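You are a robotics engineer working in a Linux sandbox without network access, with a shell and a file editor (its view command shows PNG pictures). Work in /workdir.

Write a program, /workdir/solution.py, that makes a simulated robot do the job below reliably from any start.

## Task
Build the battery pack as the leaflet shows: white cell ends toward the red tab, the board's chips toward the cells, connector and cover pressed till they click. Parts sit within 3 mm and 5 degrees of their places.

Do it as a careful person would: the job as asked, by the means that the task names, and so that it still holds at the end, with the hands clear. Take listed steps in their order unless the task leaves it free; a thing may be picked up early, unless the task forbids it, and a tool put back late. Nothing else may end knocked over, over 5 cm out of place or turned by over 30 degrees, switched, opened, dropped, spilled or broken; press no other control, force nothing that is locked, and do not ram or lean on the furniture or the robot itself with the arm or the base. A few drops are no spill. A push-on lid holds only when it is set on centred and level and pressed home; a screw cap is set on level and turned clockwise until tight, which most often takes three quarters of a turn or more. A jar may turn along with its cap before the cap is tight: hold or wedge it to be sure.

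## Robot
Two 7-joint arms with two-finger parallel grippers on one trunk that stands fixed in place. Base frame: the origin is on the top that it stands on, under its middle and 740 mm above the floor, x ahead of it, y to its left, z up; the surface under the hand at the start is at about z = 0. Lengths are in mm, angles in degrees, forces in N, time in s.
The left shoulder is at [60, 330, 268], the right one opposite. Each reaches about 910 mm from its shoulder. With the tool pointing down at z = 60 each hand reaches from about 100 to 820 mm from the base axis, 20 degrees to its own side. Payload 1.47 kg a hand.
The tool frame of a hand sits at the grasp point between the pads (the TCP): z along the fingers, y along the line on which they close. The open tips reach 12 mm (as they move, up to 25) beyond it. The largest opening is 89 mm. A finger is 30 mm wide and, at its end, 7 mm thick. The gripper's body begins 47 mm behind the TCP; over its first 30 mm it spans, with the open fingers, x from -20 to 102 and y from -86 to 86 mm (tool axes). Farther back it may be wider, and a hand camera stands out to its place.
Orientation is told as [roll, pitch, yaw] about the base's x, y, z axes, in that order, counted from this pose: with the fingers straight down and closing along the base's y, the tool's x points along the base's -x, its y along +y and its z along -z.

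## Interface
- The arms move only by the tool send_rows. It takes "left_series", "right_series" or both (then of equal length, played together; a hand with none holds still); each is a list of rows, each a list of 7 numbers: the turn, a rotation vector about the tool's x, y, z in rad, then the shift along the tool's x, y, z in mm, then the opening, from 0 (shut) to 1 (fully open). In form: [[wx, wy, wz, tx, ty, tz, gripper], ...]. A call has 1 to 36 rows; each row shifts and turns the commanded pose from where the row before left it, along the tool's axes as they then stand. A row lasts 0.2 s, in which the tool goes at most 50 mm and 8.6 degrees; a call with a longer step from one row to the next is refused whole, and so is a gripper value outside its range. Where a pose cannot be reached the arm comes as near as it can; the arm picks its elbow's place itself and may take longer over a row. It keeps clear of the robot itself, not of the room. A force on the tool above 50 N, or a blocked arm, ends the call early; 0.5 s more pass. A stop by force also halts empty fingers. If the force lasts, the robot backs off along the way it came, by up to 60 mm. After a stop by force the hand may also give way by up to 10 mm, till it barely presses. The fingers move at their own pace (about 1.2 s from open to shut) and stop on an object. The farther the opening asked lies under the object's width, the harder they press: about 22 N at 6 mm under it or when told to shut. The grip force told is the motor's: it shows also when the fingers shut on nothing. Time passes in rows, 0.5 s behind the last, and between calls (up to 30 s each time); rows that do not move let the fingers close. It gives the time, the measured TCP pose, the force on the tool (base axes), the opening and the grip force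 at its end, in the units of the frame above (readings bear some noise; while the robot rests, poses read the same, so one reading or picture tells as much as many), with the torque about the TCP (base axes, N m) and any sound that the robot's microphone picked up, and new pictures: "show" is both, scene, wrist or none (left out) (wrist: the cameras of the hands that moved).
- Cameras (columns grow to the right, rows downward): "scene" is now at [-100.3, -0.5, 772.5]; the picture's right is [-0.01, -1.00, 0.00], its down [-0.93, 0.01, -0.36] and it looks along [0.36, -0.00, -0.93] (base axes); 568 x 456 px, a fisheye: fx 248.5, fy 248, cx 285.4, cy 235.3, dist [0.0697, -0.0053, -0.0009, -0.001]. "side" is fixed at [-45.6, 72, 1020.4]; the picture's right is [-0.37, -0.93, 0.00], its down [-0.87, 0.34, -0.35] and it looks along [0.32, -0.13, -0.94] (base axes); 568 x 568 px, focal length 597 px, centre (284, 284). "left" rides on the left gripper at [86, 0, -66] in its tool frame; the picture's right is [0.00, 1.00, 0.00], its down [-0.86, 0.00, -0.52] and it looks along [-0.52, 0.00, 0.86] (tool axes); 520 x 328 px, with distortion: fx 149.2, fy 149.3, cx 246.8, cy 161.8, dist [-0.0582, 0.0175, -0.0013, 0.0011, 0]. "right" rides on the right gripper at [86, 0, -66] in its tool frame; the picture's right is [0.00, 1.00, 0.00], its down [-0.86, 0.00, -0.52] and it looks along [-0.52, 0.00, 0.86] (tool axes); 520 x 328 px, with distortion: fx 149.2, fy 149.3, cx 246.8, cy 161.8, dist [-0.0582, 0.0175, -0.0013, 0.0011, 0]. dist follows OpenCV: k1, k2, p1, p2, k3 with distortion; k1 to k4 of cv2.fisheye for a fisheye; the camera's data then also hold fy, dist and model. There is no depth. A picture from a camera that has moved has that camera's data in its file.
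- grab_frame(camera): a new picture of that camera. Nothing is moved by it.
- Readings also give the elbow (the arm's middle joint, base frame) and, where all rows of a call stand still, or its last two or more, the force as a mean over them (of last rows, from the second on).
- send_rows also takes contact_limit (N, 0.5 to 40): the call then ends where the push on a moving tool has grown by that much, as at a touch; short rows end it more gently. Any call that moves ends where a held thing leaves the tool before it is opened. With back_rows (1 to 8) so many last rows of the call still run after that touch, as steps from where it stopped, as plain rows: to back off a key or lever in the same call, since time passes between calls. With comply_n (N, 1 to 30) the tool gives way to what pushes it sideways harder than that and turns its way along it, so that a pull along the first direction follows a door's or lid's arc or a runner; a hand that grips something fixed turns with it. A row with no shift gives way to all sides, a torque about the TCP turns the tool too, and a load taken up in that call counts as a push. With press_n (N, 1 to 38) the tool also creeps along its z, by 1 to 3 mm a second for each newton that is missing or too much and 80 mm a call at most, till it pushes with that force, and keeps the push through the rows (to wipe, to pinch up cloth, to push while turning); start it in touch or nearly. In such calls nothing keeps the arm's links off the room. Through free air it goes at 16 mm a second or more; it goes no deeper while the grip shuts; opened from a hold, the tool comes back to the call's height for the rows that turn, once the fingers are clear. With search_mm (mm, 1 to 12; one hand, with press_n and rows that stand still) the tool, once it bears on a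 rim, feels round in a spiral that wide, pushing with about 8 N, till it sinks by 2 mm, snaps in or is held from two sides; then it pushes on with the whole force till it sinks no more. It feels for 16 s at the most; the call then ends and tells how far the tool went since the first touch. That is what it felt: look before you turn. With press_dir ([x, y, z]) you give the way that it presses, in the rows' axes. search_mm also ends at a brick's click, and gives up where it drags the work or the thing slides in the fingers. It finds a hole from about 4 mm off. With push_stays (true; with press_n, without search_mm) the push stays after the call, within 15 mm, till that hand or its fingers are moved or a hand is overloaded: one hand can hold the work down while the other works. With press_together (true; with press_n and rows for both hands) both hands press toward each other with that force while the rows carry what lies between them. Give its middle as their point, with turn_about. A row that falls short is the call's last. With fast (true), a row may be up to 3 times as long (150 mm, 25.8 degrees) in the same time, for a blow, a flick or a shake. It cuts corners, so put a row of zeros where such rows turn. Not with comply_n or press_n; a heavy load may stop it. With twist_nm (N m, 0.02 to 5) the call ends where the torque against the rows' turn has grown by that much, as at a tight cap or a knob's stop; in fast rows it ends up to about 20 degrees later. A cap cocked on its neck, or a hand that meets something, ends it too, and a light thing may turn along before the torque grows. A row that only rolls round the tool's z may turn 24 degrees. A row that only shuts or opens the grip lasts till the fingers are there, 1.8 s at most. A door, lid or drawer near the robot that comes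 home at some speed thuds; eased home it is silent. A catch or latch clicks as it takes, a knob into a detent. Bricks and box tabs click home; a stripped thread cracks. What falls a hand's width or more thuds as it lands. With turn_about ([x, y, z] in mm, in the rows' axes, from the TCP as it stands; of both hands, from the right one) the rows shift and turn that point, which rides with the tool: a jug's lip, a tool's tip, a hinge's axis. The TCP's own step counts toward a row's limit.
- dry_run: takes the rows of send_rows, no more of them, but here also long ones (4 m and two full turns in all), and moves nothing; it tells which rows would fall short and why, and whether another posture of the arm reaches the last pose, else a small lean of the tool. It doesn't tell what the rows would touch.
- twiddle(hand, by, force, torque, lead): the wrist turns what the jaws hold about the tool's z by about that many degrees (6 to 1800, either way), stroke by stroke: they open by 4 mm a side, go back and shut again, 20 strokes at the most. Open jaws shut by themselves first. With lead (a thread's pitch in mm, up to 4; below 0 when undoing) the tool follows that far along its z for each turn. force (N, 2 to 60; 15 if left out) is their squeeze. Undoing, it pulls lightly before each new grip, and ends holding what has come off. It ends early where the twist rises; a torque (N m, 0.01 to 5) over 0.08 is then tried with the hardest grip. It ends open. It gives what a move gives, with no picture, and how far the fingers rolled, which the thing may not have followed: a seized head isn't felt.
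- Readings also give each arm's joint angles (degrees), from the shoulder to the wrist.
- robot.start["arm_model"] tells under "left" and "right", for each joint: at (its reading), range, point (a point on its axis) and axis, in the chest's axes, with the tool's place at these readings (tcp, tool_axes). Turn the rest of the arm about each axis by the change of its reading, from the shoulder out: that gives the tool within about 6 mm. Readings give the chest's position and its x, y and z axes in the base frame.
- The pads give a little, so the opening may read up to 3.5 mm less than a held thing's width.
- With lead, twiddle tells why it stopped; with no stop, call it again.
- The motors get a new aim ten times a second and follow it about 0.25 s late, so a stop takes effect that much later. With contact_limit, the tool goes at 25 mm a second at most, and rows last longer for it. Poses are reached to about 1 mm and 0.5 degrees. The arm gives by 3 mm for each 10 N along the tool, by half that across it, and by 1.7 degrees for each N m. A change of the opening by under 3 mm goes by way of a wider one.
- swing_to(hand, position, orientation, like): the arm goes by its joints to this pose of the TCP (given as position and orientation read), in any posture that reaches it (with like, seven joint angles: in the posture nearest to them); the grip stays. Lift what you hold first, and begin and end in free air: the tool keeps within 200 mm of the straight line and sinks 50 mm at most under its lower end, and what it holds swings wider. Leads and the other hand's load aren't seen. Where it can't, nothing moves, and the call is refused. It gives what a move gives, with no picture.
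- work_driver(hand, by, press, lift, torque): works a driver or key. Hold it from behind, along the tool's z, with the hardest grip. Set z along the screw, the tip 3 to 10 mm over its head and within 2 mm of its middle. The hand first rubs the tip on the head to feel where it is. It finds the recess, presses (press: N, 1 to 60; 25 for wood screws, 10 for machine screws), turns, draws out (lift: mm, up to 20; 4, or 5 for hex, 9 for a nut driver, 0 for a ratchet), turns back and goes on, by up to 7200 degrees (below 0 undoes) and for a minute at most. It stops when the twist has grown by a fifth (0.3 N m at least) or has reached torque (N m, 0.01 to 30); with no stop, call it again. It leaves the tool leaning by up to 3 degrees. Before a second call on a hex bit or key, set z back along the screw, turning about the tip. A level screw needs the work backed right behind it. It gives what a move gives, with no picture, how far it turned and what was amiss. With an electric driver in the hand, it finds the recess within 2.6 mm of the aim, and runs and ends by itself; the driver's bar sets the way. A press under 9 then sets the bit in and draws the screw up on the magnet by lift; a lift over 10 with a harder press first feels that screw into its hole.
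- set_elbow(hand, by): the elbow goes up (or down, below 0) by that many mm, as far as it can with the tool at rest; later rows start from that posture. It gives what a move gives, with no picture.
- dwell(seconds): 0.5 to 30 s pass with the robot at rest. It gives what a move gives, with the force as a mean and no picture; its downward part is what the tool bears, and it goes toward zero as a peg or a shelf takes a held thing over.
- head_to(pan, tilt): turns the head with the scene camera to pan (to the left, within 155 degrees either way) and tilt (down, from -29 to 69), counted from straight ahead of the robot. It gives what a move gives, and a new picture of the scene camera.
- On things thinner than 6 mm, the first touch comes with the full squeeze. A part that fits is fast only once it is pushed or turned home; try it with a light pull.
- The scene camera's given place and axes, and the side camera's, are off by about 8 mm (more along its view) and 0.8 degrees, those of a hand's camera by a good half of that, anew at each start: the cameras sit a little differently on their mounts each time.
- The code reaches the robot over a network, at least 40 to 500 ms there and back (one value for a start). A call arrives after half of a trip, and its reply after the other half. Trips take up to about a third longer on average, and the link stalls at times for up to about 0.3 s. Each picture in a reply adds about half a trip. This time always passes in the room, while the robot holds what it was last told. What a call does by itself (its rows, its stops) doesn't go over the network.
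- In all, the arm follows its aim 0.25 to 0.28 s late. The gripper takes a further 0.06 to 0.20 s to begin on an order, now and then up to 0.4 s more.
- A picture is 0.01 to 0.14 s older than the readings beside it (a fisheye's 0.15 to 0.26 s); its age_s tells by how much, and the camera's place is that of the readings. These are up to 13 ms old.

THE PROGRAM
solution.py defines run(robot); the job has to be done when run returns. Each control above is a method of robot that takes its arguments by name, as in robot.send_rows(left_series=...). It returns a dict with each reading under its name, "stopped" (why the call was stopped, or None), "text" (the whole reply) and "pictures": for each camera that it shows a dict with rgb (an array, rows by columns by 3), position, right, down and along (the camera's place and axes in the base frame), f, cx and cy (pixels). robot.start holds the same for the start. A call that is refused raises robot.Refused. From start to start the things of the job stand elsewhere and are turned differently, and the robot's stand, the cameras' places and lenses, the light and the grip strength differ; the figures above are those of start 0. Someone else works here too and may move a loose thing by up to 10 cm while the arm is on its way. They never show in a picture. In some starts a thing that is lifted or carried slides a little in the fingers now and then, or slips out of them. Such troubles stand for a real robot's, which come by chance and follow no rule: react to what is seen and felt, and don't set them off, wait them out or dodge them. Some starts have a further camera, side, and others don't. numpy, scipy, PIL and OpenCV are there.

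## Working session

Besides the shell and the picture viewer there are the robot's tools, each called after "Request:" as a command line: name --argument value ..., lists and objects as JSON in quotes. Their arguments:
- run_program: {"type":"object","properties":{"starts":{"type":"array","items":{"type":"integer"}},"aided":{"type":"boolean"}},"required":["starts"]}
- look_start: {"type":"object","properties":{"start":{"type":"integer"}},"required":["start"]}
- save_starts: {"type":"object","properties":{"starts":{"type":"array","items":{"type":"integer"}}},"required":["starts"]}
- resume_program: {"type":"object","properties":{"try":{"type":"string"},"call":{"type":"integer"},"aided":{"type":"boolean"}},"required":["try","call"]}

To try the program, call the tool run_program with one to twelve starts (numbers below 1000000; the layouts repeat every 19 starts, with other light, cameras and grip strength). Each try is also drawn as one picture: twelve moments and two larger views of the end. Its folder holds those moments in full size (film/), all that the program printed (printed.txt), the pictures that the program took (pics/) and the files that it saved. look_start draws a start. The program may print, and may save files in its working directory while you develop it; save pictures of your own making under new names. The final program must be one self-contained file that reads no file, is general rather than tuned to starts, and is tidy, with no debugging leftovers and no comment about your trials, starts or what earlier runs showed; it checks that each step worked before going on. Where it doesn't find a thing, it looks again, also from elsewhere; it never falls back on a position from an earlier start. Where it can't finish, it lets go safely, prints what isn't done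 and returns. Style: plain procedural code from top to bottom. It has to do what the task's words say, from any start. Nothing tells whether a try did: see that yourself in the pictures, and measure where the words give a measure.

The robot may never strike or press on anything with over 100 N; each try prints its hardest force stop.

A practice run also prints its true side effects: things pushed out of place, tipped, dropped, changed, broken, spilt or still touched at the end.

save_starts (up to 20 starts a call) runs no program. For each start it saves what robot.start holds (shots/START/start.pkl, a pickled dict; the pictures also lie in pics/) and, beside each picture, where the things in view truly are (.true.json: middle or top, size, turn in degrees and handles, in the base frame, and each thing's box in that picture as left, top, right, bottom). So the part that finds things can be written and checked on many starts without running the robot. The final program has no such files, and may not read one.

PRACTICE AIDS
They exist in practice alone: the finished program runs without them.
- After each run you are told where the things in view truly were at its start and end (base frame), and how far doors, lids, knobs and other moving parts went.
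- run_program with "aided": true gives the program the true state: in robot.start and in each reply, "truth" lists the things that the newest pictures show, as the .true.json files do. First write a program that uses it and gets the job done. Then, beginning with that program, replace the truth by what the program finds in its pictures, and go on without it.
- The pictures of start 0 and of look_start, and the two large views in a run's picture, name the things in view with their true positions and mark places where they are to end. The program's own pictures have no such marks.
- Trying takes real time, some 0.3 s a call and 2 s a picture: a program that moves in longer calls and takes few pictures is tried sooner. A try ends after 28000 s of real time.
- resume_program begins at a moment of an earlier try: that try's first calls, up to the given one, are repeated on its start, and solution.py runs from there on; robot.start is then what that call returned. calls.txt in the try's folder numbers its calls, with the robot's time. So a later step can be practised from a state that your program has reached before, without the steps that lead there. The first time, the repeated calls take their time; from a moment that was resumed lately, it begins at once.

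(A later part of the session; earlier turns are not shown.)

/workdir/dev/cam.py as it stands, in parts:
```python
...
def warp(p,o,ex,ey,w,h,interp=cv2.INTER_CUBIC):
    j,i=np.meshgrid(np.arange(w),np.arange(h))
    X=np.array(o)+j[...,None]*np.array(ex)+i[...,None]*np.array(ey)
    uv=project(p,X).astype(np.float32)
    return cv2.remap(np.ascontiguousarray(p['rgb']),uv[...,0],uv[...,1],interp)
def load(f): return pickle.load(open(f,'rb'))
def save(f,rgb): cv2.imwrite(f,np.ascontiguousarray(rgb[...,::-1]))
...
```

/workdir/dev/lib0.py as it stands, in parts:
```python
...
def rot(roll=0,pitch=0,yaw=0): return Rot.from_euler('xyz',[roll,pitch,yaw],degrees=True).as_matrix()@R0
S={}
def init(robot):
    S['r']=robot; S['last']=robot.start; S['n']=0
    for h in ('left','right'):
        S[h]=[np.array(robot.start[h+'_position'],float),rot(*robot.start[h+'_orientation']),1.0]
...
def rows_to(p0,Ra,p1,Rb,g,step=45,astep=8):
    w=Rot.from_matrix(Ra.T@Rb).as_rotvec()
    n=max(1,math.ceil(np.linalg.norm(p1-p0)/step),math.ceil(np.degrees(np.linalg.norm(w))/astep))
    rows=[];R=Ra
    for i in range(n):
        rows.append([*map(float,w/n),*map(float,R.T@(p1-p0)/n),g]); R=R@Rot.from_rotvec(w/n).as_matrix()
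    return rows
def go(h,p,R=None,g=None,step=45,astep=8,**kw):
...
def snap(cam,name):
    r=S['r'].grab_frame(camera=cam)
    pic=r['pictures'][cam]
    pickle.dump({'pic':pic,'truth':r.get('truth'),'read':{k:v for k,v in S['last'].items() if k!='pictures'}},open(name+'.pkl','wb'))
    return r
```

View /workdir/tmp/a.png

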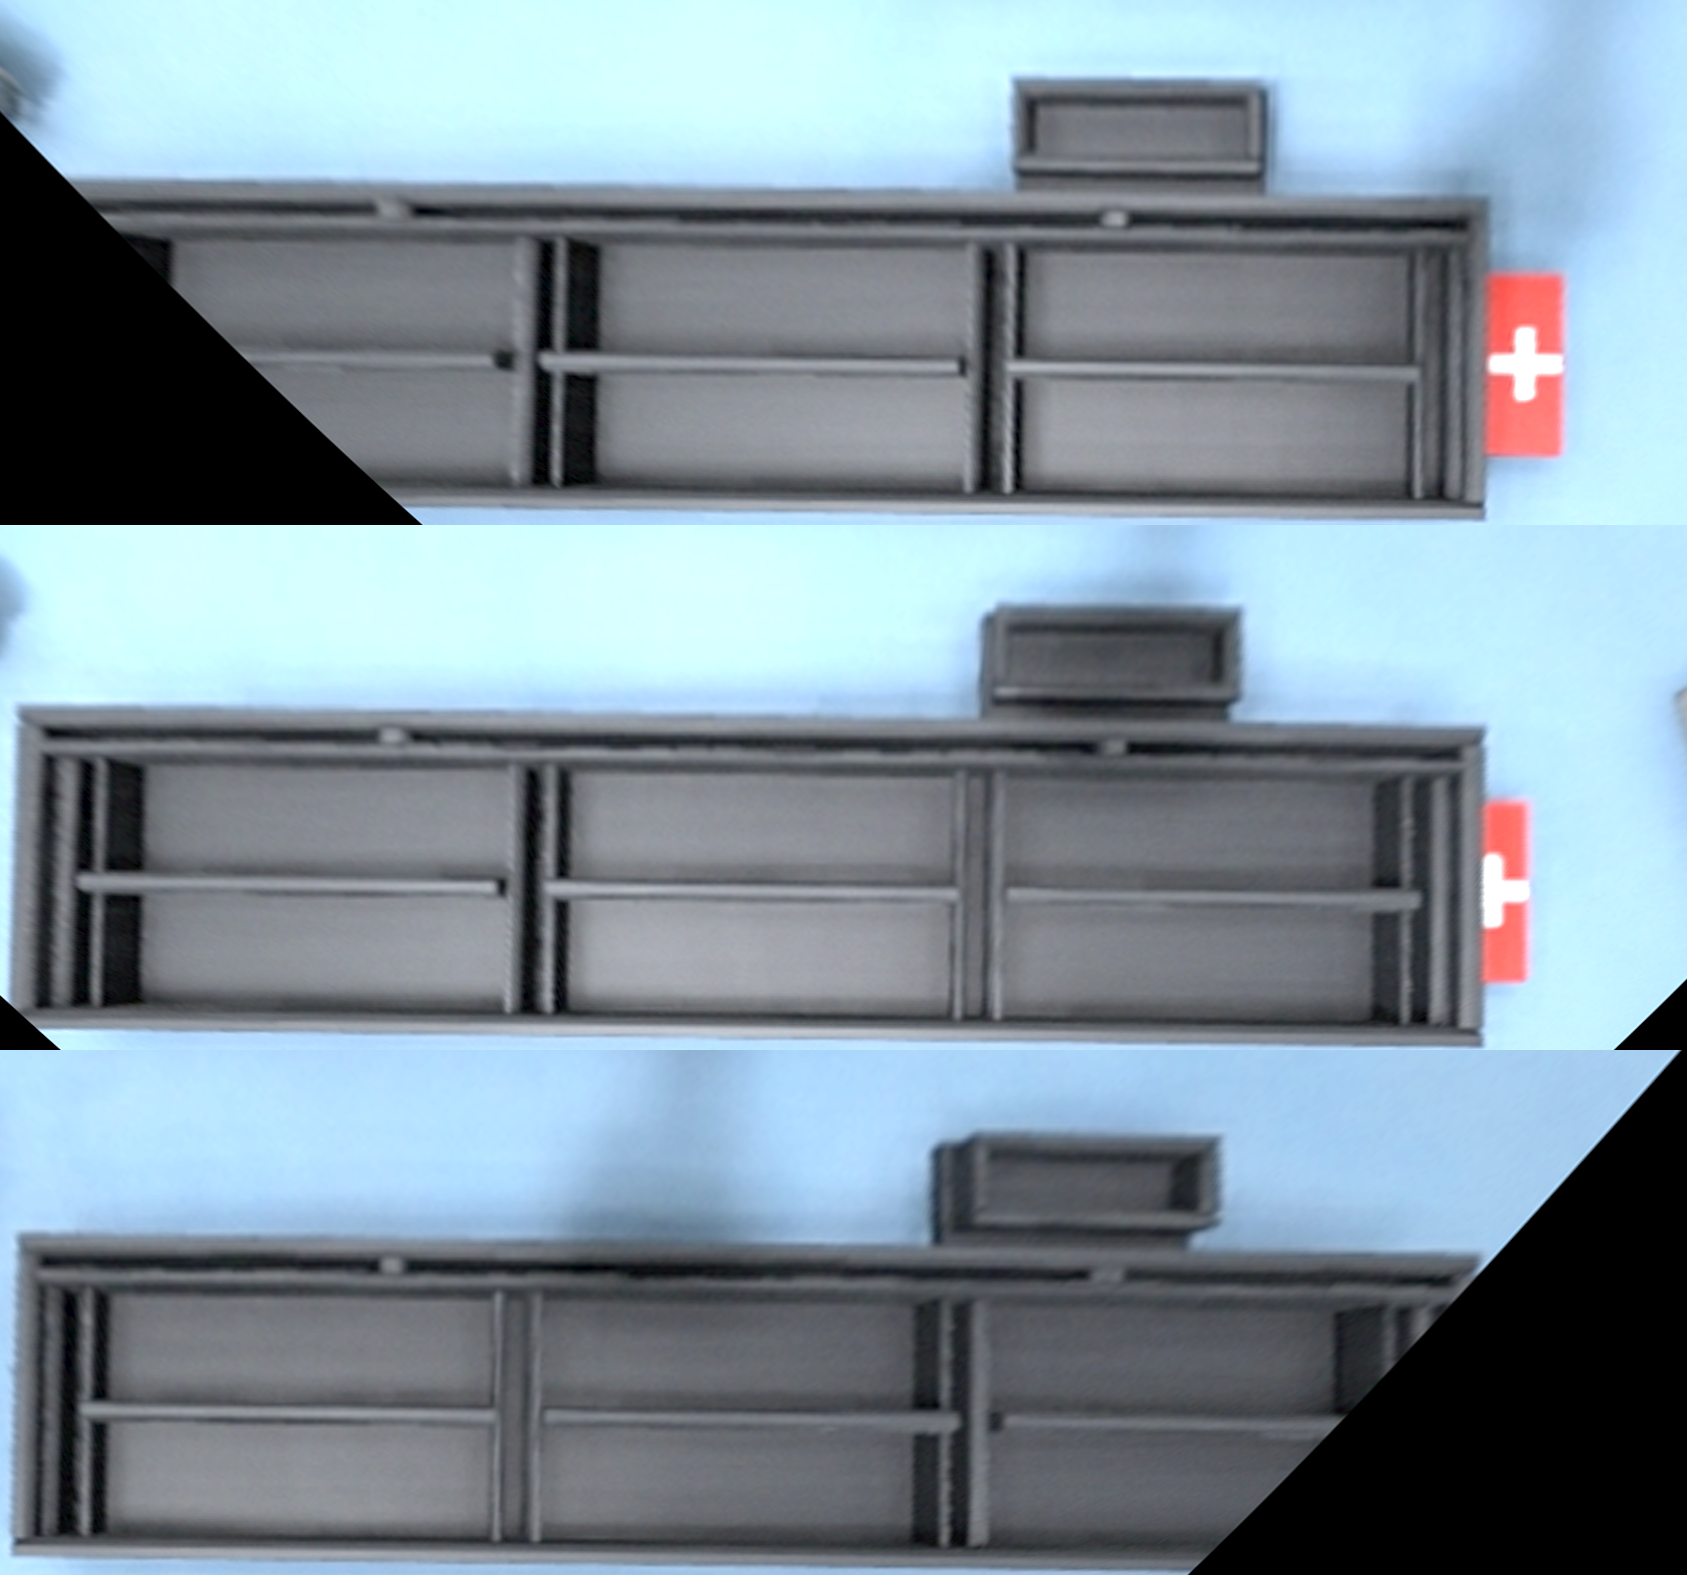

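View /workdir/tmp/b.png

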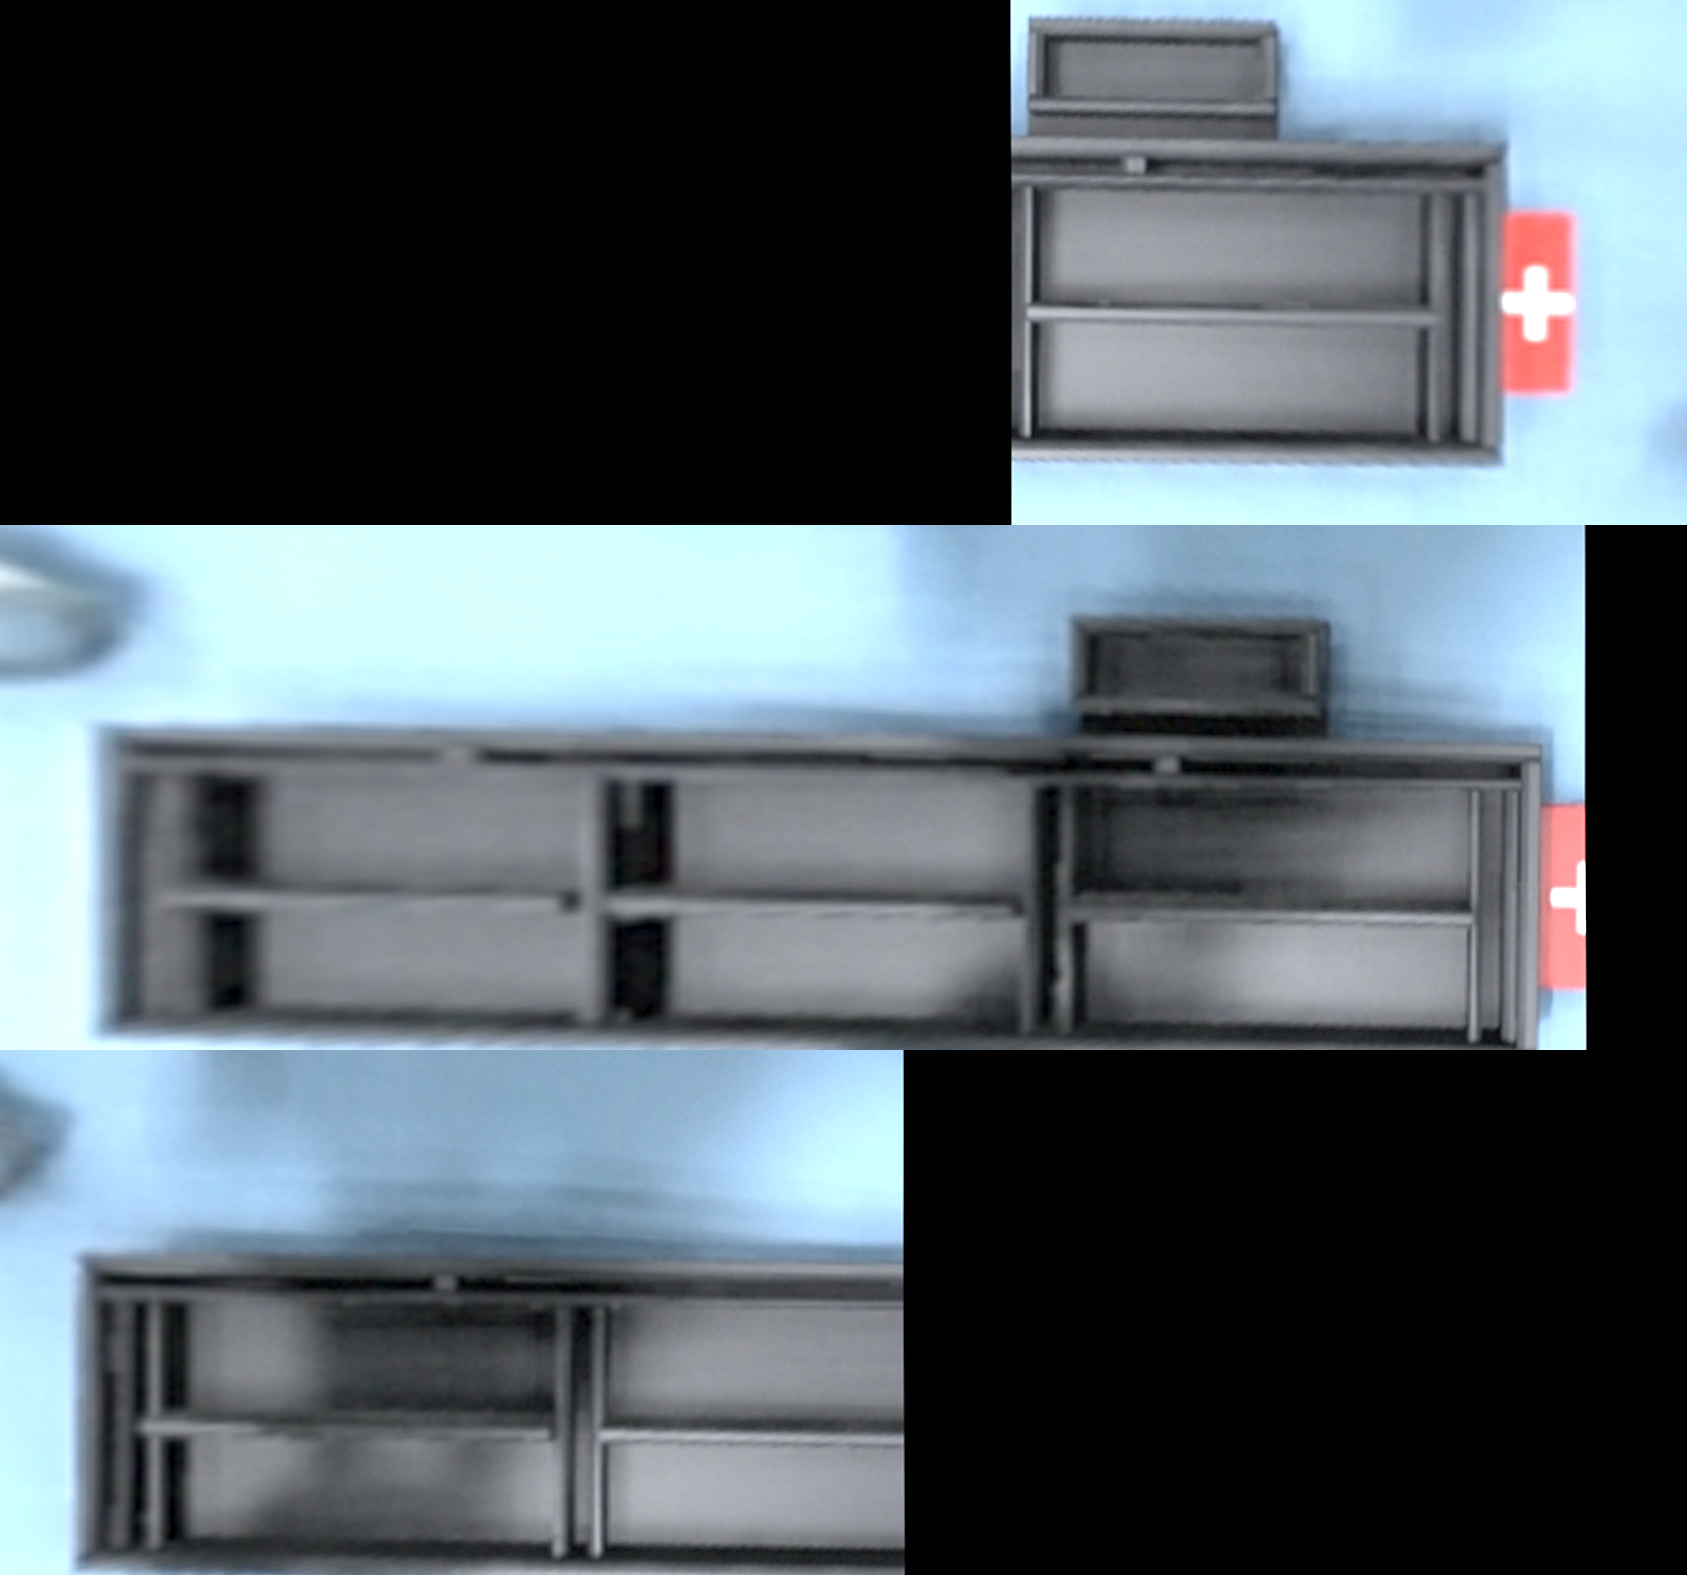

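Request:
look_start --start 9

```text
t: 0.0
left_position: [394.7, 241.7, 304.4]
left_orientation: [0.0, 0.0, 0.0]
left_wrist_force: [0.8, 0.5, 0.9]
left_moment: [-0.03, -0.02, -0.01]
left_width: 88.9
left_grasp_force: 0.0
left_joint angles: [35.9, -27.4, -16.9, 129.1, -7.9, 77.3, -157.5]
left_elbow: [-3.0, 394.4, 552.6]
right_position: [371.5, -124.0, 300.0]
right_orientation: [0.0, 0.0, 0.0]
right_wrist_force: [0.2, 0.0, -0.5]
right_moment: [0.01, 0.01, 0.02]
right_width: 88.9
right_grasp_force: 0.2
right_joint angles: [57.6, -22.0, -20.2, 125.4, -7.7, 75.5, -139.4]
right_elbow: [39.4, -393.4, 558.5]
chest position: [-0.0, 0.2, 268.0]
chest axes: [[1.0, 0.0, 0.0], [0.0, 1.0, 0.0], [0.0, 0.0, 1.0]]
head pan, tilt: [20.6, 57.9]
pictures: runs/004_start9/pics/000_scene.png, runs/004_start9/pics/000_right.png, runs/004_start9/pics/000_left.png, runs/004_start9/pics/000_side.png
```

```bash
cd /workdir/dev; cat > ex1.py <<'E'
import time
def run(robot):
    init(robot)
    go('left',[350,400,300])
    go('right',[350,-200,120],rot(0,0,17))
    k=0
    for p,yaw in (([350,-210,50],17),([430,-190,50],17),([320,-220,50],-73),([330,-280,50],-73),([310,-200,50],-163),([230,-250,50],-163),([310,-160,50],-253)):
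        go('right',p,rot(0,0,yaw)); snap('right',f'H{k}'); k+=1
    go('right',[350,-200,80],rot(0,0,-120))
    go('right',[450,-300,80],rot(0,0,0))
    k=0
    for p,yaw in (([485,-345,45],69),([500,-370,45],-21),([470,-385,45],-111)):
        go('right',p,rot(0,0,yaw)); snap('right',f'C{k}'); k+=1
    go('right',[440,-100,80],rot(0,0,0))
    k=0
    for p,yaw in (([480,20,70],4),([457,-60,60],-86)):
        go('right',p,rot(0,0,yaw)); snap('right',f'V{k}'); k+=1
    # fine moves
    go('right',[220,-50,60],rot(0,0,0))
    for d in ([0,0,0],[0,0,0],[.3,0,0],[.3,0,0],[.3,0,0],[-.3,0,0],[-.3,0,0],[0,.3,0],[0,.3,0],[0,-.3,0],[0,-.3,0],[0,0,-1],[0,0,-1],[0,0,-10],[0,0,10]):
        go('right',S['right'][0]+d)
    # finger length at several openings
    for g in (1,0.75,0.5,0.3,0.15,0.0):
        go('right',[220,-50,33],g=g); go('right',[220,-50,33],g=g); r=snap('right',f'G{int(g*100)}')
        r=go('right',[220,-50,5],step=1,contact_limit=3)
    go('right',[220,-50,60])
    r=robot.dry_run(right_series=rows_to(*S['right'][:2],np.array([15,159,40.]),rot(),0.5,1000,1000)); print(r)
    r=robot.dry_run(right_series=rows_to(*S['right'][:2],np.array([98,-7,40.]),rot(),0.5,1000,1000)); print(r)
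    r=robot.dry_run(right_series=rows_to(*S['right'][:2],np.array([198,-7,40.]),rot(),0.5,1000,1000)); print(r)
E
cat lib0.py ex1.py > ../solution.py
```

```text
(no output)
```

Request:
run_program --starts '[9]' --aided true

```text
start 9: the program ran to its end; ended at 114 s after 73 calls; force stops 0; side effects: pressed on wallx- with the arm or base; picture: runs/005_start9/film.png
truly, at the start (base frame, mm): battery shell middle [336.0, 34.0, 6.0], turned -90.0 degrees; battery cell middle [378.0, 210.0, 13.0], turned -112.0 degrees; battery cell middle [227.0, 151.0, 9.0], turned -74.0 degrees; battery cell middle [310.0, 470.0, 9.0], turned -59.0 degrees; battery cell middle [176.0, 251.0, 9.0], turned -147.0 degrees; battery cell middle [258.0, 378.0, 9.0], turned 101.0 degrees; battery cell middle [526.0, 277.0, 9.0], turned -71.0 degrees; contact plate middle [288.0, -169.0, 13.0], turned -73.0 degrees; contact plate middle [300.0, -207.0, 13.0], turned -73.0 degrees; contact plate middle [312.0, -245.0, 13.0], turned -73.0 degrees; contact plate middle [323.0, -284.0, 13.0], turned -73.0 degrees; protection board middle [368.0, -207.0, 13.0], turned -73.0 degrees; connector block middle [479.0, -363.0, 8.0], turned 159.0 degrees; battery cover middle [457.0, 29.0, 10.0], turned -86.0 degrees; ribbed cell holder middle [370.0, 302.0, 4.0], turned -90.0 degrees; slotted plate holder middle [330.0, -219.0, 5.0], turned -73.0 degrees
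truly, at the end (base frame, mm): battery shell middle [336.0, 34.0, 6.0], turned -90.0 degrees; battery cell middle [378.0, 210.0, 13.0], turned -112.0 degrees; battery cell middle [227.0, 151.0, 9.0], turned -74.0 degrees; battery cell middle [310.0, 470.0, 9.0], turned -59.0 degrees; battery cell middle [176.0, 251.0, 9.0], turned -147.0 degrees; battery cell middle [258.0, 378.0, 9.0], turned 101.0 degrees; battery cell middle [526.0, 277.0, 9.0], turned -71.0 degrees; contact plate middle [288.0, -169.0, 13.0], turned -73.0 degrees; contact plate middle [300.0, -207.0, 13.0], turned -73.0 degrees; contact plate middle [312.0, -245.0, 13.0], turned -73.0 degrees; contact plate middle [323.0, -284.0, 13.0], turned -73.0 degrees; protection board middle [368.0, -207.0, 13.0], turned -73.0 degrees; connector block middle [479.0, -363.0, 8.0], turned 159.0 degrees; battery cover middle [457.0, 29.0, 10.0], turned -86.0 degrees; slotted plate holder middle [330.0, -219.0, 5.0], turned -73.0 degrees; ribbed cell holder middle [370.0, 302.0, 4.0], turned -90.0 degrees
{'name': 'ribbed cell holder', 'centre': [370.0, 302.0, 4.0], 'size': [180.0, 140.0, 8.0], 'yaw': -90.0, 'tilt': 0, 'foot_top_z': [0.0, 8.0]}], 'pictures': {}}
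{'stopped': None, 'text': 'every row is in reach', 'every row is in reach': '', 'truth': [{'name': 'battery shell', 'centre': [336.0, 34.0, 6.0], 'size': [252.0, 74.0, 12.0], 'yaw': -90.0, 'tilt': 0, 'foot_top_z': [0.0, 12.0]}, {'name': 'battery cell', 'centre': [378.0, 210.0, 13.0], 'size': [65.0, 18.0, 18.0], 'yaw': -112.0, 'tilt': 7, 'foot_top_z': [0.0, 26.0]}, {'name': 'battery cell', 'centre': [227.0, 151.0, 9.0], 'size': [65.0, 18.0, 18.0], 'yaw': -74.0, 'tilt': 0, 'foot_top_z': [0.0, 18.0]}, {'name': 'battery cell', 'centre': [310.0, 470.0, 9.0], 'size': [65.0, 18.0, 18.0], 'yaw': -59.0, 'tilt': 0, 'foot_top_z': [0.0, 18.0]}, {'name': 'battery cell', 'centre': [176.0, 251.0, 9.0], 'size': [65.0, 18.0, 18.0], 'yaw': -147.0, 'tilt': 0, 'foot_top_z': [0.0, 18.0]}, {'name': 'battery cell', 'centre': [258.0, 378.0, 9.0], 'size': [65.0, 18.0, 18.0], 'yaw': 101.0, 'tilt': 0, 'foot_top_z': [0.0, 18.0]}, {'name': 'battery cell', 'centre': [526.0, 277.0, 9.0], 'size': [65.0, 18.0, 18.0], 'yaw': -71.0, 'tilt': 0, 'foot_top_z': [0.0, 18.0]}, {'name': 'contact plate', 'centre': [288.0, -169.0, 13.0], 'size': [3.0, 40.0, 18.0], 'yaw': -73.0, 'tilt': 0, 'foot_top_z': [4.0, 22.0]}, {'name': 'contact plate', 'centre': [300.0, -207.0, 13.0], 'size': [3.0, 40.0, 18.0], 'yaw': -73.0, 'tilt': 0, 'foot_top_z': [4.0, 22.0]}, {'name': 'contact plate', 'centre': [312.0, -245.0, 13.0], 'size': [3.0, 40.0, 18.0], 'yaw': -73.0, 'tilt': 0, 'foot_top_z': [4.0, 22.0]}, {'name': 'contact plate', 'centre': [323.0, -284.0, 13.0], 'size': [3.0, 40.0, 18.0], 'yaw': -73.0, 'tilt': 0, 'foot_top_z': [4.0, 22.0]}, {'name': 'protection board', 'centre': [368.0, -207.0, 13.0], 'size': [110.0, 2.0, 18.0], 'yaw': -73.0, 'tilt': 0, 'foot_top_z': [4.0, 22.0]}, {'name': 'connector block', 'centre': [479.0, -363.0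, 8.0], 'size': [36.0, 10.0, 16.0], 'yaw': 159.0, 'tilt': 0, 'foot_top_z': [0.0, 16.0]}, {'name': 'battery cover', 'centre': [457.0, 29.0, 10.0], 'size': [240.0, 56.0, 19.0], 'yaw': -86.0, 'tilt': 0, 'foot_top_z': [0.0, 19.0]}, {'name': 'slotted plate holder', 'centre': [330.0, -219.0, 5.0], 'size': [170.0, 115.0, 10.0], 'yaw': -73.0, 'tilt': 0, 'foot_top_z': [0.0, 10.0]}, {'name': 'ribbed cell holder', 'centre': [370.0, 302.0, 4.0], 'size': [180.0, 140.0, 8.0], 'yaw': -90.0, 'tilt': 0, 'foot_top_z': [0.0, 8.0]}], 'pictures': {}}
```

```bash
cd /workdir; grep -v "^left_\|^chest\|^head\|elbow\|joint" runs/005_start9/printed.txt | cut -c1-700
```

```text
left -> [350. 400. 300.] err [-0.6  0.1 -0.3] [0. 0. 0.] F [0.0, -0.3, 0.5] w 88.9 None t 2.3 [35.7, -46.3, -34.3, 135.6, -24.1, 85.6, -167.6]
right -> [ 350. -200.  120.] err [ 0.  -0.1 -0.4] [ 0.1 -0.2 -0.1] F [0.9, 0.9, -0.8] w 88.9 None t 4.2 [53.8, -23.0, -30.9, 156.1, -16.5, 45.0, -160.1]
right -> [ 350. -210.   50.] err [-1.2 -0.4 -0.5] [-0.1 -0.  -0.2] F [-0.1, 0.3, -1.7] w 88.9 None t 5.6 [56.2, -9.7, -36.2, 160.6, -12.5, 27.8, -165.4]
right -> [ 430. -190.   50.] err [-0.8 -0.6 -1.1] [-0.1  0.2 -0.2] F [0.0, 0.0, 0.1] w 88.9 None t 8.3 [120.2, -32.8, -101.9, 140.7, -49.7, 44.0, -140.3]
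right -> [ 320. -220.   50.] err [-0.3  0.5 -0.4] [-0.1 -0.2  0. ] F [-0.1, 0.0, -0.3] w 88.9 None t 12.0 [74.2, -23.4, -59.7, 164.6, -38.6, 33.7, -56.7]
right -> [ 330. -280.   50.] err [-0.8  1.  -0.1] [ 0.1 -0.2  0.1] F [0.1, -0.8, -0.3] w 88.9 None t 13.8 [64.4, -28.9, -64.1, 165.4, -45.7, 37.2, -64.5]
right -> [ 310. -200.   50.] err [-0.8  0.   0.1] [-0.1 -0.  -0.1] F [-0.3, -0.4, -0.6] w 88.9 None t 17.5 [60.3, -17.2, -38.0, 166.1, -22.0, 29.4, 26.1]
right -> [ 230. -250.   50.] err [ 7.5 -3.8 -1.1] [-1.4  0.  -0.4] F [-0.2, 0.4, -0.1] w 88.9 stopped in row 3 (right hand): the arm was blocked (forearm on something outside); the commanded pose is now the measured one t 20.7 [48.3, -43.8, -40.2, 180.9, -42.1, 44.2, 33.5]
t: 20.7
right_position: [237.5, -253.8, 48.9]
right_orientation: [1.3, -0.4, -163.4]
right_wrist_force: [-0.2, 0.4, -0.1]
right_moment: [0.0, 0.04, -0.02]
right_width: 88.9
right_grasp_force: 0.1
the right forearm leant on something, up to 388 N
hardest press of base, trunk or arm so far: 385 N
stops so far: 1
stopped in row 3 (right hand): the arm was blocked (forearm on something outside); the commanded pose is now the measured one
right -> [ 310. -160.   50.] err [1.1 0.  0.7] [-0.2 -0.2 -0.2] F [0.1, 0.7, 0.6] w 88.9 None t 24.4 [56.0, -10.9, -23.9, 162.5, -10.0, 27.7, 114.5]
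right -> [ 350. -200.   80.] err [ 0.7 -0.2  0.9] [-0.3 -0.1  0. ] F [-0.2, 0.9, 0.9] w 88.9 None t 29.1 [72.9, -20.2, -52.4, 157.5, -26.6, 38.3, -16.2]
right -> [ 450. -300.   80.] err [-5.8  3.   1.7] [-0.9 -0.2 -9.4] F [-0.8, -0.3, 0.5] w 88.9 stopped in row 15 (right hand): the arm was blocked (forearm on something outside); the commanded pose is now the measured one t 33.8 [93.7, -30.2, -89.3, 142.6, -44.7, 47.4, -132.4]
t: 33.8
right_position: [444.2, -297.0, 81.7]
right_orientation: [-0.9, -0.3, -9.4]
right_wrist_force: [-0.8, -0.3, 0.5]
right_moment: [0.04, 0.02, -0.02]
right_width: 88.9
right_grasp_force: 0.0
the right forearm leant on something, up to 76 N
hardest press of base, trunk or arm so far: 385 N
stops so far: 2
stopped in row 15 (right hand): the arm was blocked (forearm on something outside); the commanded pose is now the measured one
right -> [ 485. -345.   45.] err [-31.   33.6  30.6] [ -1.4  -1.5 -62.5] F [1.3, -0.2, -0.2] w 88.9 stopped in row 4 (right hand): the arm was blocked (forearm on something outside); the commanded pose is now the measured one t 37.0 [96.2, -30.3, -93.5, 141.0, -46.5, 47.1, -148.9]
t: 37.0
right_position: [454.0, -311.4, 75.6]
right_orientation: [-1.9, -0.3, 6.5]
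right_wrist_force: [1.3, -0.2, -0.2]
right_moment: [-0.04, -0.06, -0.03]
right_width: 88.9
right_grasp_force: 0.1
the right forearm leant on something, up to 75 N
hardest press of base, trunk or arm so far: 385 N
stops so far: 3
stopped in row 4 (right hand): the arm was blocked (forearm on something outside); the commanded pose is now the measured one
right -> [ 500. -370.   45.] err [-9.9 11.1  6.8] [-0.6  0.3  5.4] F [-0.5, -0.3, 0.0] w 88.9 stopped in row 4 (right hand): the arm was blocked (forearm on something outside); the commanded pose is now the measured one t 40.0 [107.5, -30.1, -111.6, 133.8, -43.9, 43.5, -136.4]
t: 40.0
right_position: [490.1, -358.9, 51.8]
right_orientation: [-0.7, 0.1, -15.6]
right_wrist_force: [-0.5, -0.3, 0.0]
right_moment: [0.0, -0.03, 0.02]
right_width: 88.9
right_grasp_force: 0.1
the right forearm leant on something, up to 48 N
hardest press of base, trunk or arm so far: 385 N
stops so far: 4
stopped in row 4 (right hand): the arm was blocked (forearm on something outside); the commanded pose is now the measured one
right -> [ 470. -385.   45.] err [ 0.   0.1 -0.6] [0.1 0.2 0. ] F [0.0, -0.3, -0.5] w 88.9 None t 43.7 [116.3, -16.6, -125.8, 139.5, -24.9, 33.3, -58.4]
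right -> [ 440. -100.   80.] err [ 0.4  1.  -0.5] [-0.1  0.   0. ] F [-0.1, -0.9, 0.8] w 88.9 None t 47.9 [139.2, -31.5, -106.0, 130.4, -42.2, 48.7, -118.4]
right -> [480.  20.  70.] err [0.5 0.8 0.1] [-0.3 -0.1  0.2] F [0.4, 0.6, -0.3] w 88.9 None t 49.5 [169.0, -45.4, -119.6, 106.2, -47.2, 58.0, -114.2]
right -> [457. -60.  60.] err [-0.1 -0.3  0.9] [-0.2 -0.1 -0.1] F [0.2, 0.3, 0.1] w 88.9 None t 53.2 [159.2, -30.1, -123.1, 123.9, -36.9, 44.9, -33.6]
right -> [220. -50.  60.] err [-0.4  0.3 -0.1] [-0.2 -0.   0.4] F [0.5, 1.1, -0.5] w 88.9 None t 56.7 [132.9, -30.6, -78.7, 155.2, -47.9, 42.6, -85.2]
right -> [220. -50.  60.] err [ 0.   0.4 -0.2] [-0.3 -0.   0.2] F [-0.8, -0.2, -1.2] w 88.9 None t 57.8 [133.0, -30.6, -78.9, 155.0, -47.8, 42.6, -85.1]
right -> [220. -50.  60.] err [ 0.   0.3 -0.3] [-0.3 -0.   0.2] F [0.3, -0.2, -0.5] w 88.9 None t 58.8 [133.0, -30.6, -78.9, 155.1, -47.8, 42.6, -85.1]
right -> [220.3 -50.   60. ] err [-0.3  0.3 -0.3] [-0.3 -0.   0.2] F [0.4, -0.9, 0.2] w 88.9 None t 59.9 [133.0, -30.6, -78.9, 155.1, -47.8, 42.6, -85.1]
right -> [220.6 -50.   60. ] err [ 0.2  0.9 -0.1] [-0.3 -0.   0.2] F [-0.6, 0.7, 0.5] w 88.9 None t 60.9 [133.2, -30.5, -79.1, 154.9, -47.7, 42.6, -85.3]
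right -> [220.9 -50.   60. ] err [-0.1  0.8 -0.1] [-0.3 -0.   0.2] F [0.6, 0.9, 0.2] w 88.9 None t 61.9 [133.2, -30.5, -79.1, 154.9, -47.7, 42.6, -85.3]
right -> [220.6 -50.   60. ] err [ 0.2  0.8 -0.1] [-0.3 -0.   0.2] F [0.2, 0.5, -0.8] w 88.9 None t 63.0 [133.2, -30.5, -79.1, 154.9, -47.7, 42.6, -85.3]
right -> [220.3 -50.   60. ] err [ 0.5  0.8 -0.1] [-0.3 -0.   0.2] F [-0.5, 0.1, -0.7] w 88.9 None t 64.0 [133.2, -30.5, -79.1, 154.9, -47.7, 42.6, -85.3]
right -> [220.3 -49.7  60. ] err [ 0.5  0.5 -0.1] [-0.3 -0.   0.2] F [0.9, 0.1, 0.2] w 88.9 None t 65.1 [133.2, -30.5, -79.1, 154.9, -47.7, 42.6, -85.3]
right -> [220.3 -49.4  60. ] err [ 0.5  0.2 -0.1] [-0.3 -0.   0.2] F [-0.4, 0.4, -0.1] w 88.9 None t 66.1 [133.2, -30.5, -79.1, 154.9, -47.7, 42.6, -85.3]
right -> [220.3 -49.7  60. ] err [-0.4 -0.1 -0.2] [-0.3 -0.   0.1] F [0.0, 0.7, -0.8] w 88.9 None t 67.2 [133.0, -30.6, -78.9, 155.1, -47.8, 42.6, -85.1]
right -> [220.3 -50.   60. ] err [-0.4  0.1  0. ] [-0.3 -0.   0.2] F [0.9, -0.2, -0.2] w 88.9 None t 68.3 [133.0, -30.6, -78.9, 155.1, -47.7, 42.6, -85.1]
right -> [220.3 -50.   59. ] err [-0.4  0.3  0.8] [-0.3 -0.   0.2] F [-0.1, 0.2, 0.2] w 88.9 None t 69.3 [133.1, -30.5, -79.0, 155.0, -47.7, 42.5, -85.2]
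right -> [220.3 -50.   58. ] err [-0.4  0.3  0.9] [-0.3 -0.   0.2] F [0.2, 0.6, -0.4] w 88.9 None t 70.4 [133.3, -30.3, -79.3, 155.1, -47.8, 42.3, -85.1]
right -> [220.3 -50.   48. ] err [-0.2  0.5  1. ] [-0.3 -0.   0.2] F [-0.4, 0.5, 0.5] w 88.9 None t 71.4 [136.4, -28.4, -83.1, 155.2, -48.2, 39.5, -85.0]
right -> [220.3 -50.   58. ] err [0.4 0.3 0. ] [-0.2 -0.   0.2] F [0.4, -0.5, -0.4] w 88.9 None t 72.5 [133.4, -30.0, -79.5, 155.1, -47.6, 41.9, -85.4]
right -> [220. -50.  33.] err [-0.4  0.1 -0.1] [-0.4  0.1  0.2] F [-0.2, -0.5, -0.2] w 88.9 None t 73.5 [142.3, -25.4, -90.1, 155.5, -48.6, 35.1, -84.8]
right -> [220. -50.  33.] err [-0.5  0.2  0. ] [-0.3 -0.   0.2] F [0.3, -0.5, 0.8] w 88.9 None t 74.5 [142.1, -25.4, -90.0, 155.6, -48.7, 34.9, -84.8]
right -> [220. -50.   5.] err [0.5 0.4 7.3] [-0.2 -0.   0.2] F [-0.2, -1.1, 1.5] w 88.9 stopped in row 24 (right hand): the force on the tool changed by as much as was asked; the commanded pose now lies on the row's line, as far along as the tool got t 80.6 [152.6, -24.0, -102.0, 155.1, -52.0, 30.4, -82.6]
t: 80.6
right_position: [220.5, -49.6, 12.3]
right_orientation: [-0.2, 0.0, 0.2]
right_wrist_force: [-0.2, -1.1, 1.5]
right_moment: [0.07, -0.04, 0.03]
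right_width: 88.9
right_grasp_force: 0.5
hardest press of base, trunk or arm so far: 385 N
stops so far: 4
stopped in row 24 (right hand): the force on the tool changed by as much as was asked; the commanded pose now lies on the row's line, as far along as the tool got
right -> [220. -50.  33.] err [-0.1 -0.2 -0.9] [0. 0. 0.] F [-0.3, 0.1, 0.0] w 66.8 None t 82.1 [142.2, -24.8, -90.2, 155.7, -48.3, 34.3, -85.3]
right -> [220. -50.  33.] err [ 0.  -0.3 -1. ] [0. 0. 0.] F [-0.1, -0.1, 0.4] w 66.8 None t 83.2 [142.2, -24.8, -90.2, 155.7, -48.3, 34.2, -85.3]
right -> [220. -50.   5.] err [ 0.2 -0.2 14.7] [ 0.1  0.  -0.1] F [1.0, -0.8, 1.1] w 66.8 stopped in row 16 (right hand): the force on the tool changed by as much as was asked; the commanded pose now lies on the row's line, as far along as the tool got t 87.7 [148.5, -23.5, -97.4, 155.6, -49.8, 31.2, -84.2]
t: 87.7
right_position: [220.2, -50.2, 19.7]
right_orientation: [-0.1, 0.0, 0.1]
right_wrist_force: [1.0, -0.8, 1.1]
right_moment: [0.03, 0.03, -0.01]
right_width: 66.8
right_grasp_force: 0.2
hardest press of base, trunk or arm so far: 385 N
stops so far: 4
stopped in row 16 (right hand): the force on the tool changed by as much as was asked; the commanded pose now lies on the row's line, as far along as the tool got
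right -> [220. -50.  33.] err [-0.2 -0.1 -0.6] [0. 0. 0.] F [-0.4, 0.1, -0.8] w 44.0 None t 89.2 [141.9, -24.5, -89.9, 155.8, -48.0, 34.1, -85.4]
right -> [220. -50.  33.] err [-0.1 -0.1 -0.6] [0. 0. 0.] F [0.7, -0.5, -0.7] w 44.0 None t 90.3 [141.9, -24.5, -89.9, 155.8, -48.0, 34.1, -85.4]
right -> [220. -50.   5.] err [-0.3 -0.1 18.6] [0. 0. 0.] F [0.8, -0.3, 0.0] w 44.0 stopped in row 11 (right hand): the force on the tool changed by as much as was asked; the commanded pose now lies on the row's line, as far along as the tool got t 93.8 [146.3, -23.5, -94.8, 155.8, -48.9, 31.9, -84.8]
t: 93.8
right_position: [219.7, -50.1, 23.6]
right_orientation: [-0.1, 0.0, 0.1]
right_wrist_force: [0.8, -0.3, 0.0]
right_moment: [0.0, -0.06, 0.0]
right_width: 44.0
right_grasp_force: 0.0
hardest press of base, trunk or arm so far: 385 N
stops so far: 4
stopped in row 11 (right hand): the force on the tool changed by as much as was asked; the commanded pose now lies on the row's line, as far along as the tool got
right -> [220. -50.  33.] err [-0.2  0.   0.1] [0. 0. 0.] F [0.0, 0.9, -0.6] w 26.7 None t 95.4 [141.6, -24.5, -89.5, 155.8, -47.8, 34.1, -85.5]
right -> [220. -50.  33.] err [-0.2  0.   0.1] [0. 0. 0.] F [0.1, -0.4, 0.8] w 26.7 None t 96.4 [141.6, -24.5, -89.5, 155.8, -47.8, 34.1, -85.5]
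right -> [220. -50.   5.] err [-0.3  0.5 20.2] [0. 0. 0.] F [-0.8, 0.3, 0.3] w 26.7 stopped in row 10 (right hand): the force on the tool changed by as much as was asked; the commanded pose now lies on the row's line, as far along as the tool got t 99.8 [145.7, -23.4, -94.0, 155.8, -48.5, 32.1, -85.0]
t: 99.8
right_position: [219.7, -49.5, 25.2]
right_orientation: [-0.1, 0.0, 0.1]
right_wrist_force: [-0.8, 0.3, 0.3]
right_moment: [-0.02, 0.02, -0.03]
right_width: 26.7
right_grasp_force: 0.1
hardest press of base, trunk or arm so far: 385 N
stops so far: 4
stopped in row 10 (right hand): the force on the tool changed by as much as was asked; the commanded pose now lies on the row's line, as far along as the tool got
right -> [220. -50.  33.] err [ 0.1 -0.4 -0.4] [0. 0. 0.] F [-0.2, -0.3, 0.1] w 12.6 None t 101.3 [141.8, -24.3, -89.8, 155.9, -47.7, 33.8, -85.6]
right -> [220. -50.  33.] err [ 0.1 -0.4 -0.4] [0. 0. 0.] F [-0.4, -0.8, 0.1] w 12.6 None t 102.4 [141.8, -24.3, -89.8, 155.9, -47.7, 33.8, -85.6]
right -> [220. -50.   5.] err [-0.1 -0.3 20.1] [0. 0. 0.] F [-1.1, -1.5, 1.2] w 12.6 stopped in row 9 (right hand): the force on the tool changed by as much as was asked; the commanded pose now lies on the row's line, as far along as the tool got t 105.6 [145.4, -23.3, -93.9, 155.8, -48.4, 32.0, -85.2]
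t: 105.6
right_position: [219.9, -50.3, 25.1]
right_orientation: [-0.1, 0.0, 0.1]
right_wrist_force: [-1.1, -1.5, 1.2]
right_moment: [-0.01, 0.03, 0.02]
right_width: 12.6
right_grasp_force: 0.0
hardest press of base, trunk or arm so far: 385 N
stops so far: 4
stopped in row 9 (right hand): the force on the tool changed by as much as was asked; the commanded pose now lies on the row's line, as far along as the tool got
right -> [220. -50.  33.] err [ 0.3 -0.5  0.5] [0. 0. 0.] F [0.4, 0.2, 0.5] w 0.0 None t 107.1 [141.3, -24.3, -89.3, 155.9, -47.5, 34.0, -85.8]
right -> [220. -50.  33.] err [ 0.3 -0.5  0.5] [0. 0. 0.] F [-0.3, -0.4, -0.3] w 0.0 None t 108.2 [141.3, -24.3, -89.3, 155.9, -47.5, 34.0, -85.8]
right -> [220. -50.   5.] err [ 0.1 -0.4 19.4] [0. 0. 0.] F [0.1, 0.0, 0.4] w 0.0 stopped in row 11 (right hand): the force on the tool changed by as much as was asked; the commanded pose now lies on the row's line, as far along as the tool got t 111.8 [145.9, -23.1, -94.3, 155.9, -48.3, 31.7, -85.3]
t: 111.8
right_position: [220.1, -50.4, 24.4]
right_orientation: [-0.1, 0.0, 0.1]
right_wrist_force: [0.1, 0.0, 0.4]
right_moment: [-0.02, 0.0, 0.0]
right_width: 0.0
right_grasp_force: 23.1
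hardest press of base, trunk or arm so far: 385 N
stops so far: 4
stopped in row 11 (right hand): the force on the tool changed by as much as was asked; the commanded pose now lies on the row's line, as far along as the tool got
right -> [220. -50.  60.] err [ 0.3 -0.5 -0.3] [0.2 0.  0. ] F [0.5, 0.2, -0.3] w 0.0 None t 112.8 [131.2, -28.3, -77.4, 155.7, -45.4, 40.4, -87.0]
{'stopped': None, 'text': 'every row is in reach', 'every row is in reach': '', 'truth': [{'name': 'battery shell', 'centre': [336.0, 34.0, 6.0], 'size': [252.0, 74.0, 12.0], 'yaw': -90.0, 'tilt': 0, 'foot_top_z': [0.0, 12.0]}, {'name': 'battery cell', 'centre': [378.0, 210.0, 13.0], 'size': [65.0, 18.0, 18.0], 'yaw': -112.0, 'tilt': 7, 'foot_top_z': [0.0, 26.0]}, {'name': 'battery cell', 'centre': [227.0, 151.0, 9.0], 'size': [65.0, 18.0, 18.0], 'yaw': -74.0, 'tilt': 0, 'foot_top_z': [0.0, 18.0]}, {'name': 'battery cell', 'centre': [310.0, 470.0, 9.0], 'size': [65.0, 18.0, 18.0], 'yaw': -59.0, 'tilt': 0, 'foot_top_z': [0.0, 18.0]}, {'name': 'battery cell', 'centre': [176.0, 251.0, 9.0], 'si
{'stopped': None, 'text': "right hand would fall short: row 1 (row 1: the arm would meet the robot's body; short by 24.0 mm and 0.0 degrees; no clear posture reaches the last pose from here; it does with the tool turned by [0.0, 15.0, 0.0] degrees about the base axes)", 'right hand would fall short': "row 1 (row 1: the arm would meet the robot's body; short by 24.0 mm and 0.0 degrees; no clear posture reaches the last pose from here; it does with the tool turned by [0.0, 15.0, 0.0] degrees about the base axes)", 'truth': [{'name': 'battery shell', 'centre': [336.0, 34.0, 6.0], 'size': [252.0, 74.0, 12.0], 'yaw': -90.0, 'tilt': 0, 'foot_top_z': [0.0, 12.0]}, {'name': 'battery cell', 'centre':
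{'stopped': None, 'text': 'every row is in reach', 'every row is in reach': '', 'truth': [{'name': 'battery shell', 'centre': [336.0, 34.0, 6.0], 'size': [252.0, 74.0, 12.0], 'yaw': -90.0, 'tilt': 0, 'foot_top_z': [0.0, 12.0]}, {'name': 'battery cell', 'centre': [378.0, 210.0, 13.0], 'size': [65.0, 18.0, 18.0], 'yaw': -112.0, 'tilt': 7, 'foot_top_z': [0.0, 26.0]}, {'name': 'battery cell', 'centre': [227.0, 151.0, 9.0], 'size': [65.0, 18.0, 18.0], 'yaw': -74.0, 'tilt': 0, 'foot_top_z': [0.0, 18.0]}, {'name': 'battery cell', 'centre': [310.0, 470.0, 9.0], 'size': [65.0, 18.0, 18.0], 'yaw': -59.0, 'tilt': 0, 'foot_top_z': [0.0, 18.0]}, {'name': 'battery cell', 'centre': [176.0, 251.0, 9.0], 'si
```

View /workdir/runs/005_start9/film.png

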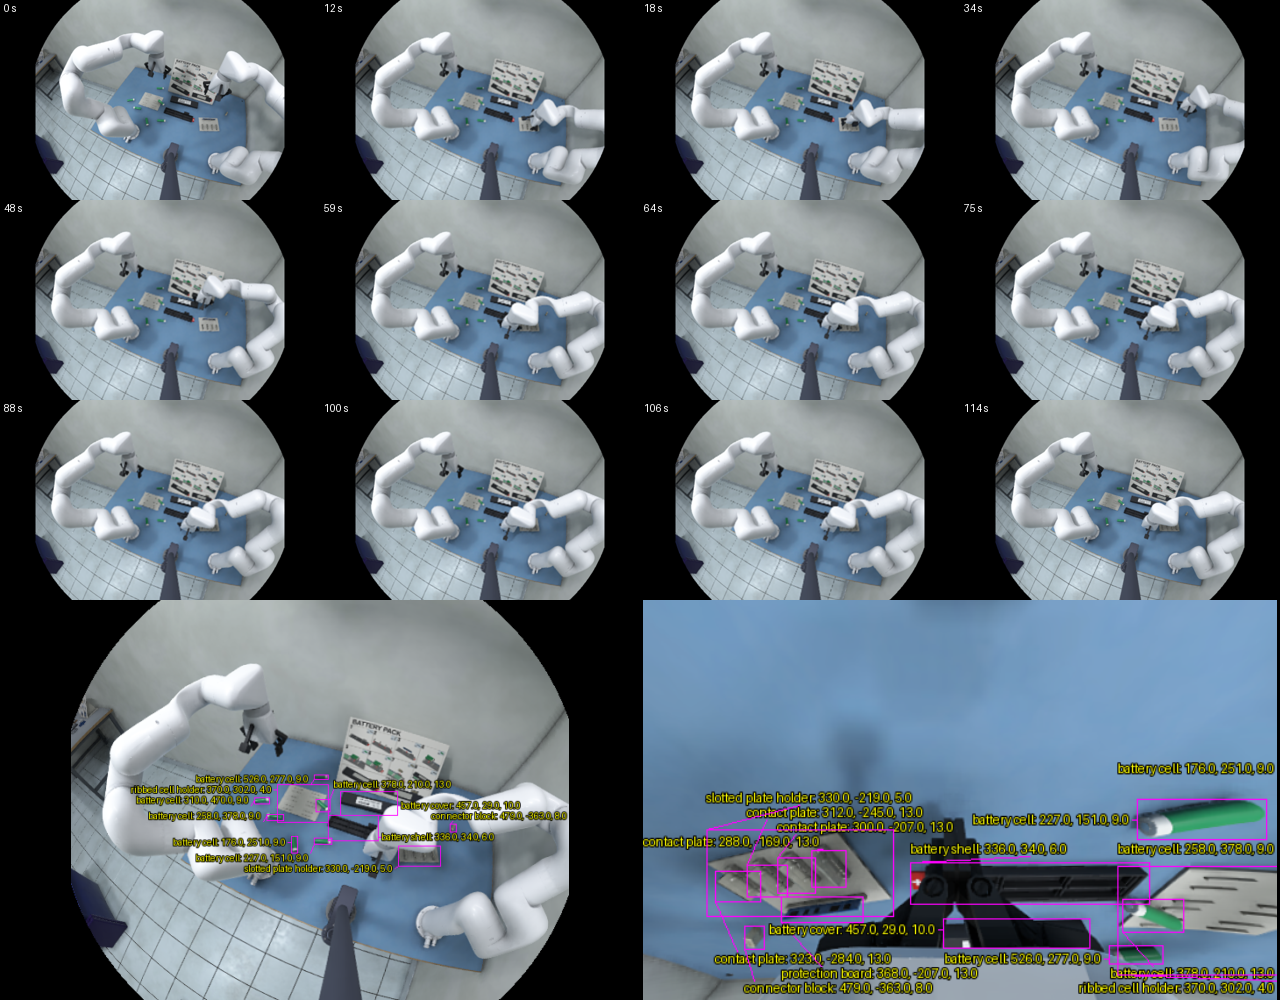

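```bash
cd /workdir/dev; grep elbow ../runs/005_start9/printed.txt | head; python3 - <<'E'
from cam import *
ims=[]
for i in range(19):
    d=load(f'../shots/{i}/start.pkl'); p=d['pictures']['scene']
    r=5
    im=warp(p,[1000,1000,0],[0,-r,0],[-r,0,0],400,280)
    for y in range(-900,1000,100): cv2.line(im,(int((1000-y)/r),0),(int((1000-y)/r),6 if y%500 else 14),(255,0,0),1)
    for x in range(-300,1000,100): cv2.line(im,(0,int((1000-x)/r)),(6 if x%500 else 14,int((1000-x)/r)),(255,0,0),1)
    cv2.line(im,(320,0),(320,280),(255,255,0),1)
    cv2.putText(im,str(i),(20,40),0,0.8,(255,0,0),2)
    ims.append(im)
ims.append(ims[0]*0)
save('../tmp/a.png',np.vstack([np.hstack(ims[k:k+4]) for k in range(0,20,4)]))
E
```

```text
left_elbow: [-69.5, 460.4, 503.1]
right_elbow: [-29.7, -480.1, 509.7]
left_elbow: [-69.5, 460.4, 503.1]
right_elbow: [124.8, -474.4, 521.9]
left_elbow: [-69.5, 460.4, 503.1]
right_elbow: [129.0, -474.8, 518.9]
left_elbow: [-69.5, 460.4, 503.1]
right_elbow: [155.8, -473.1, 511.8]
left_elbow: [-69.5, 460.4, 503.1]
right_elbow: [200.9, -346.3, 532.6]
```

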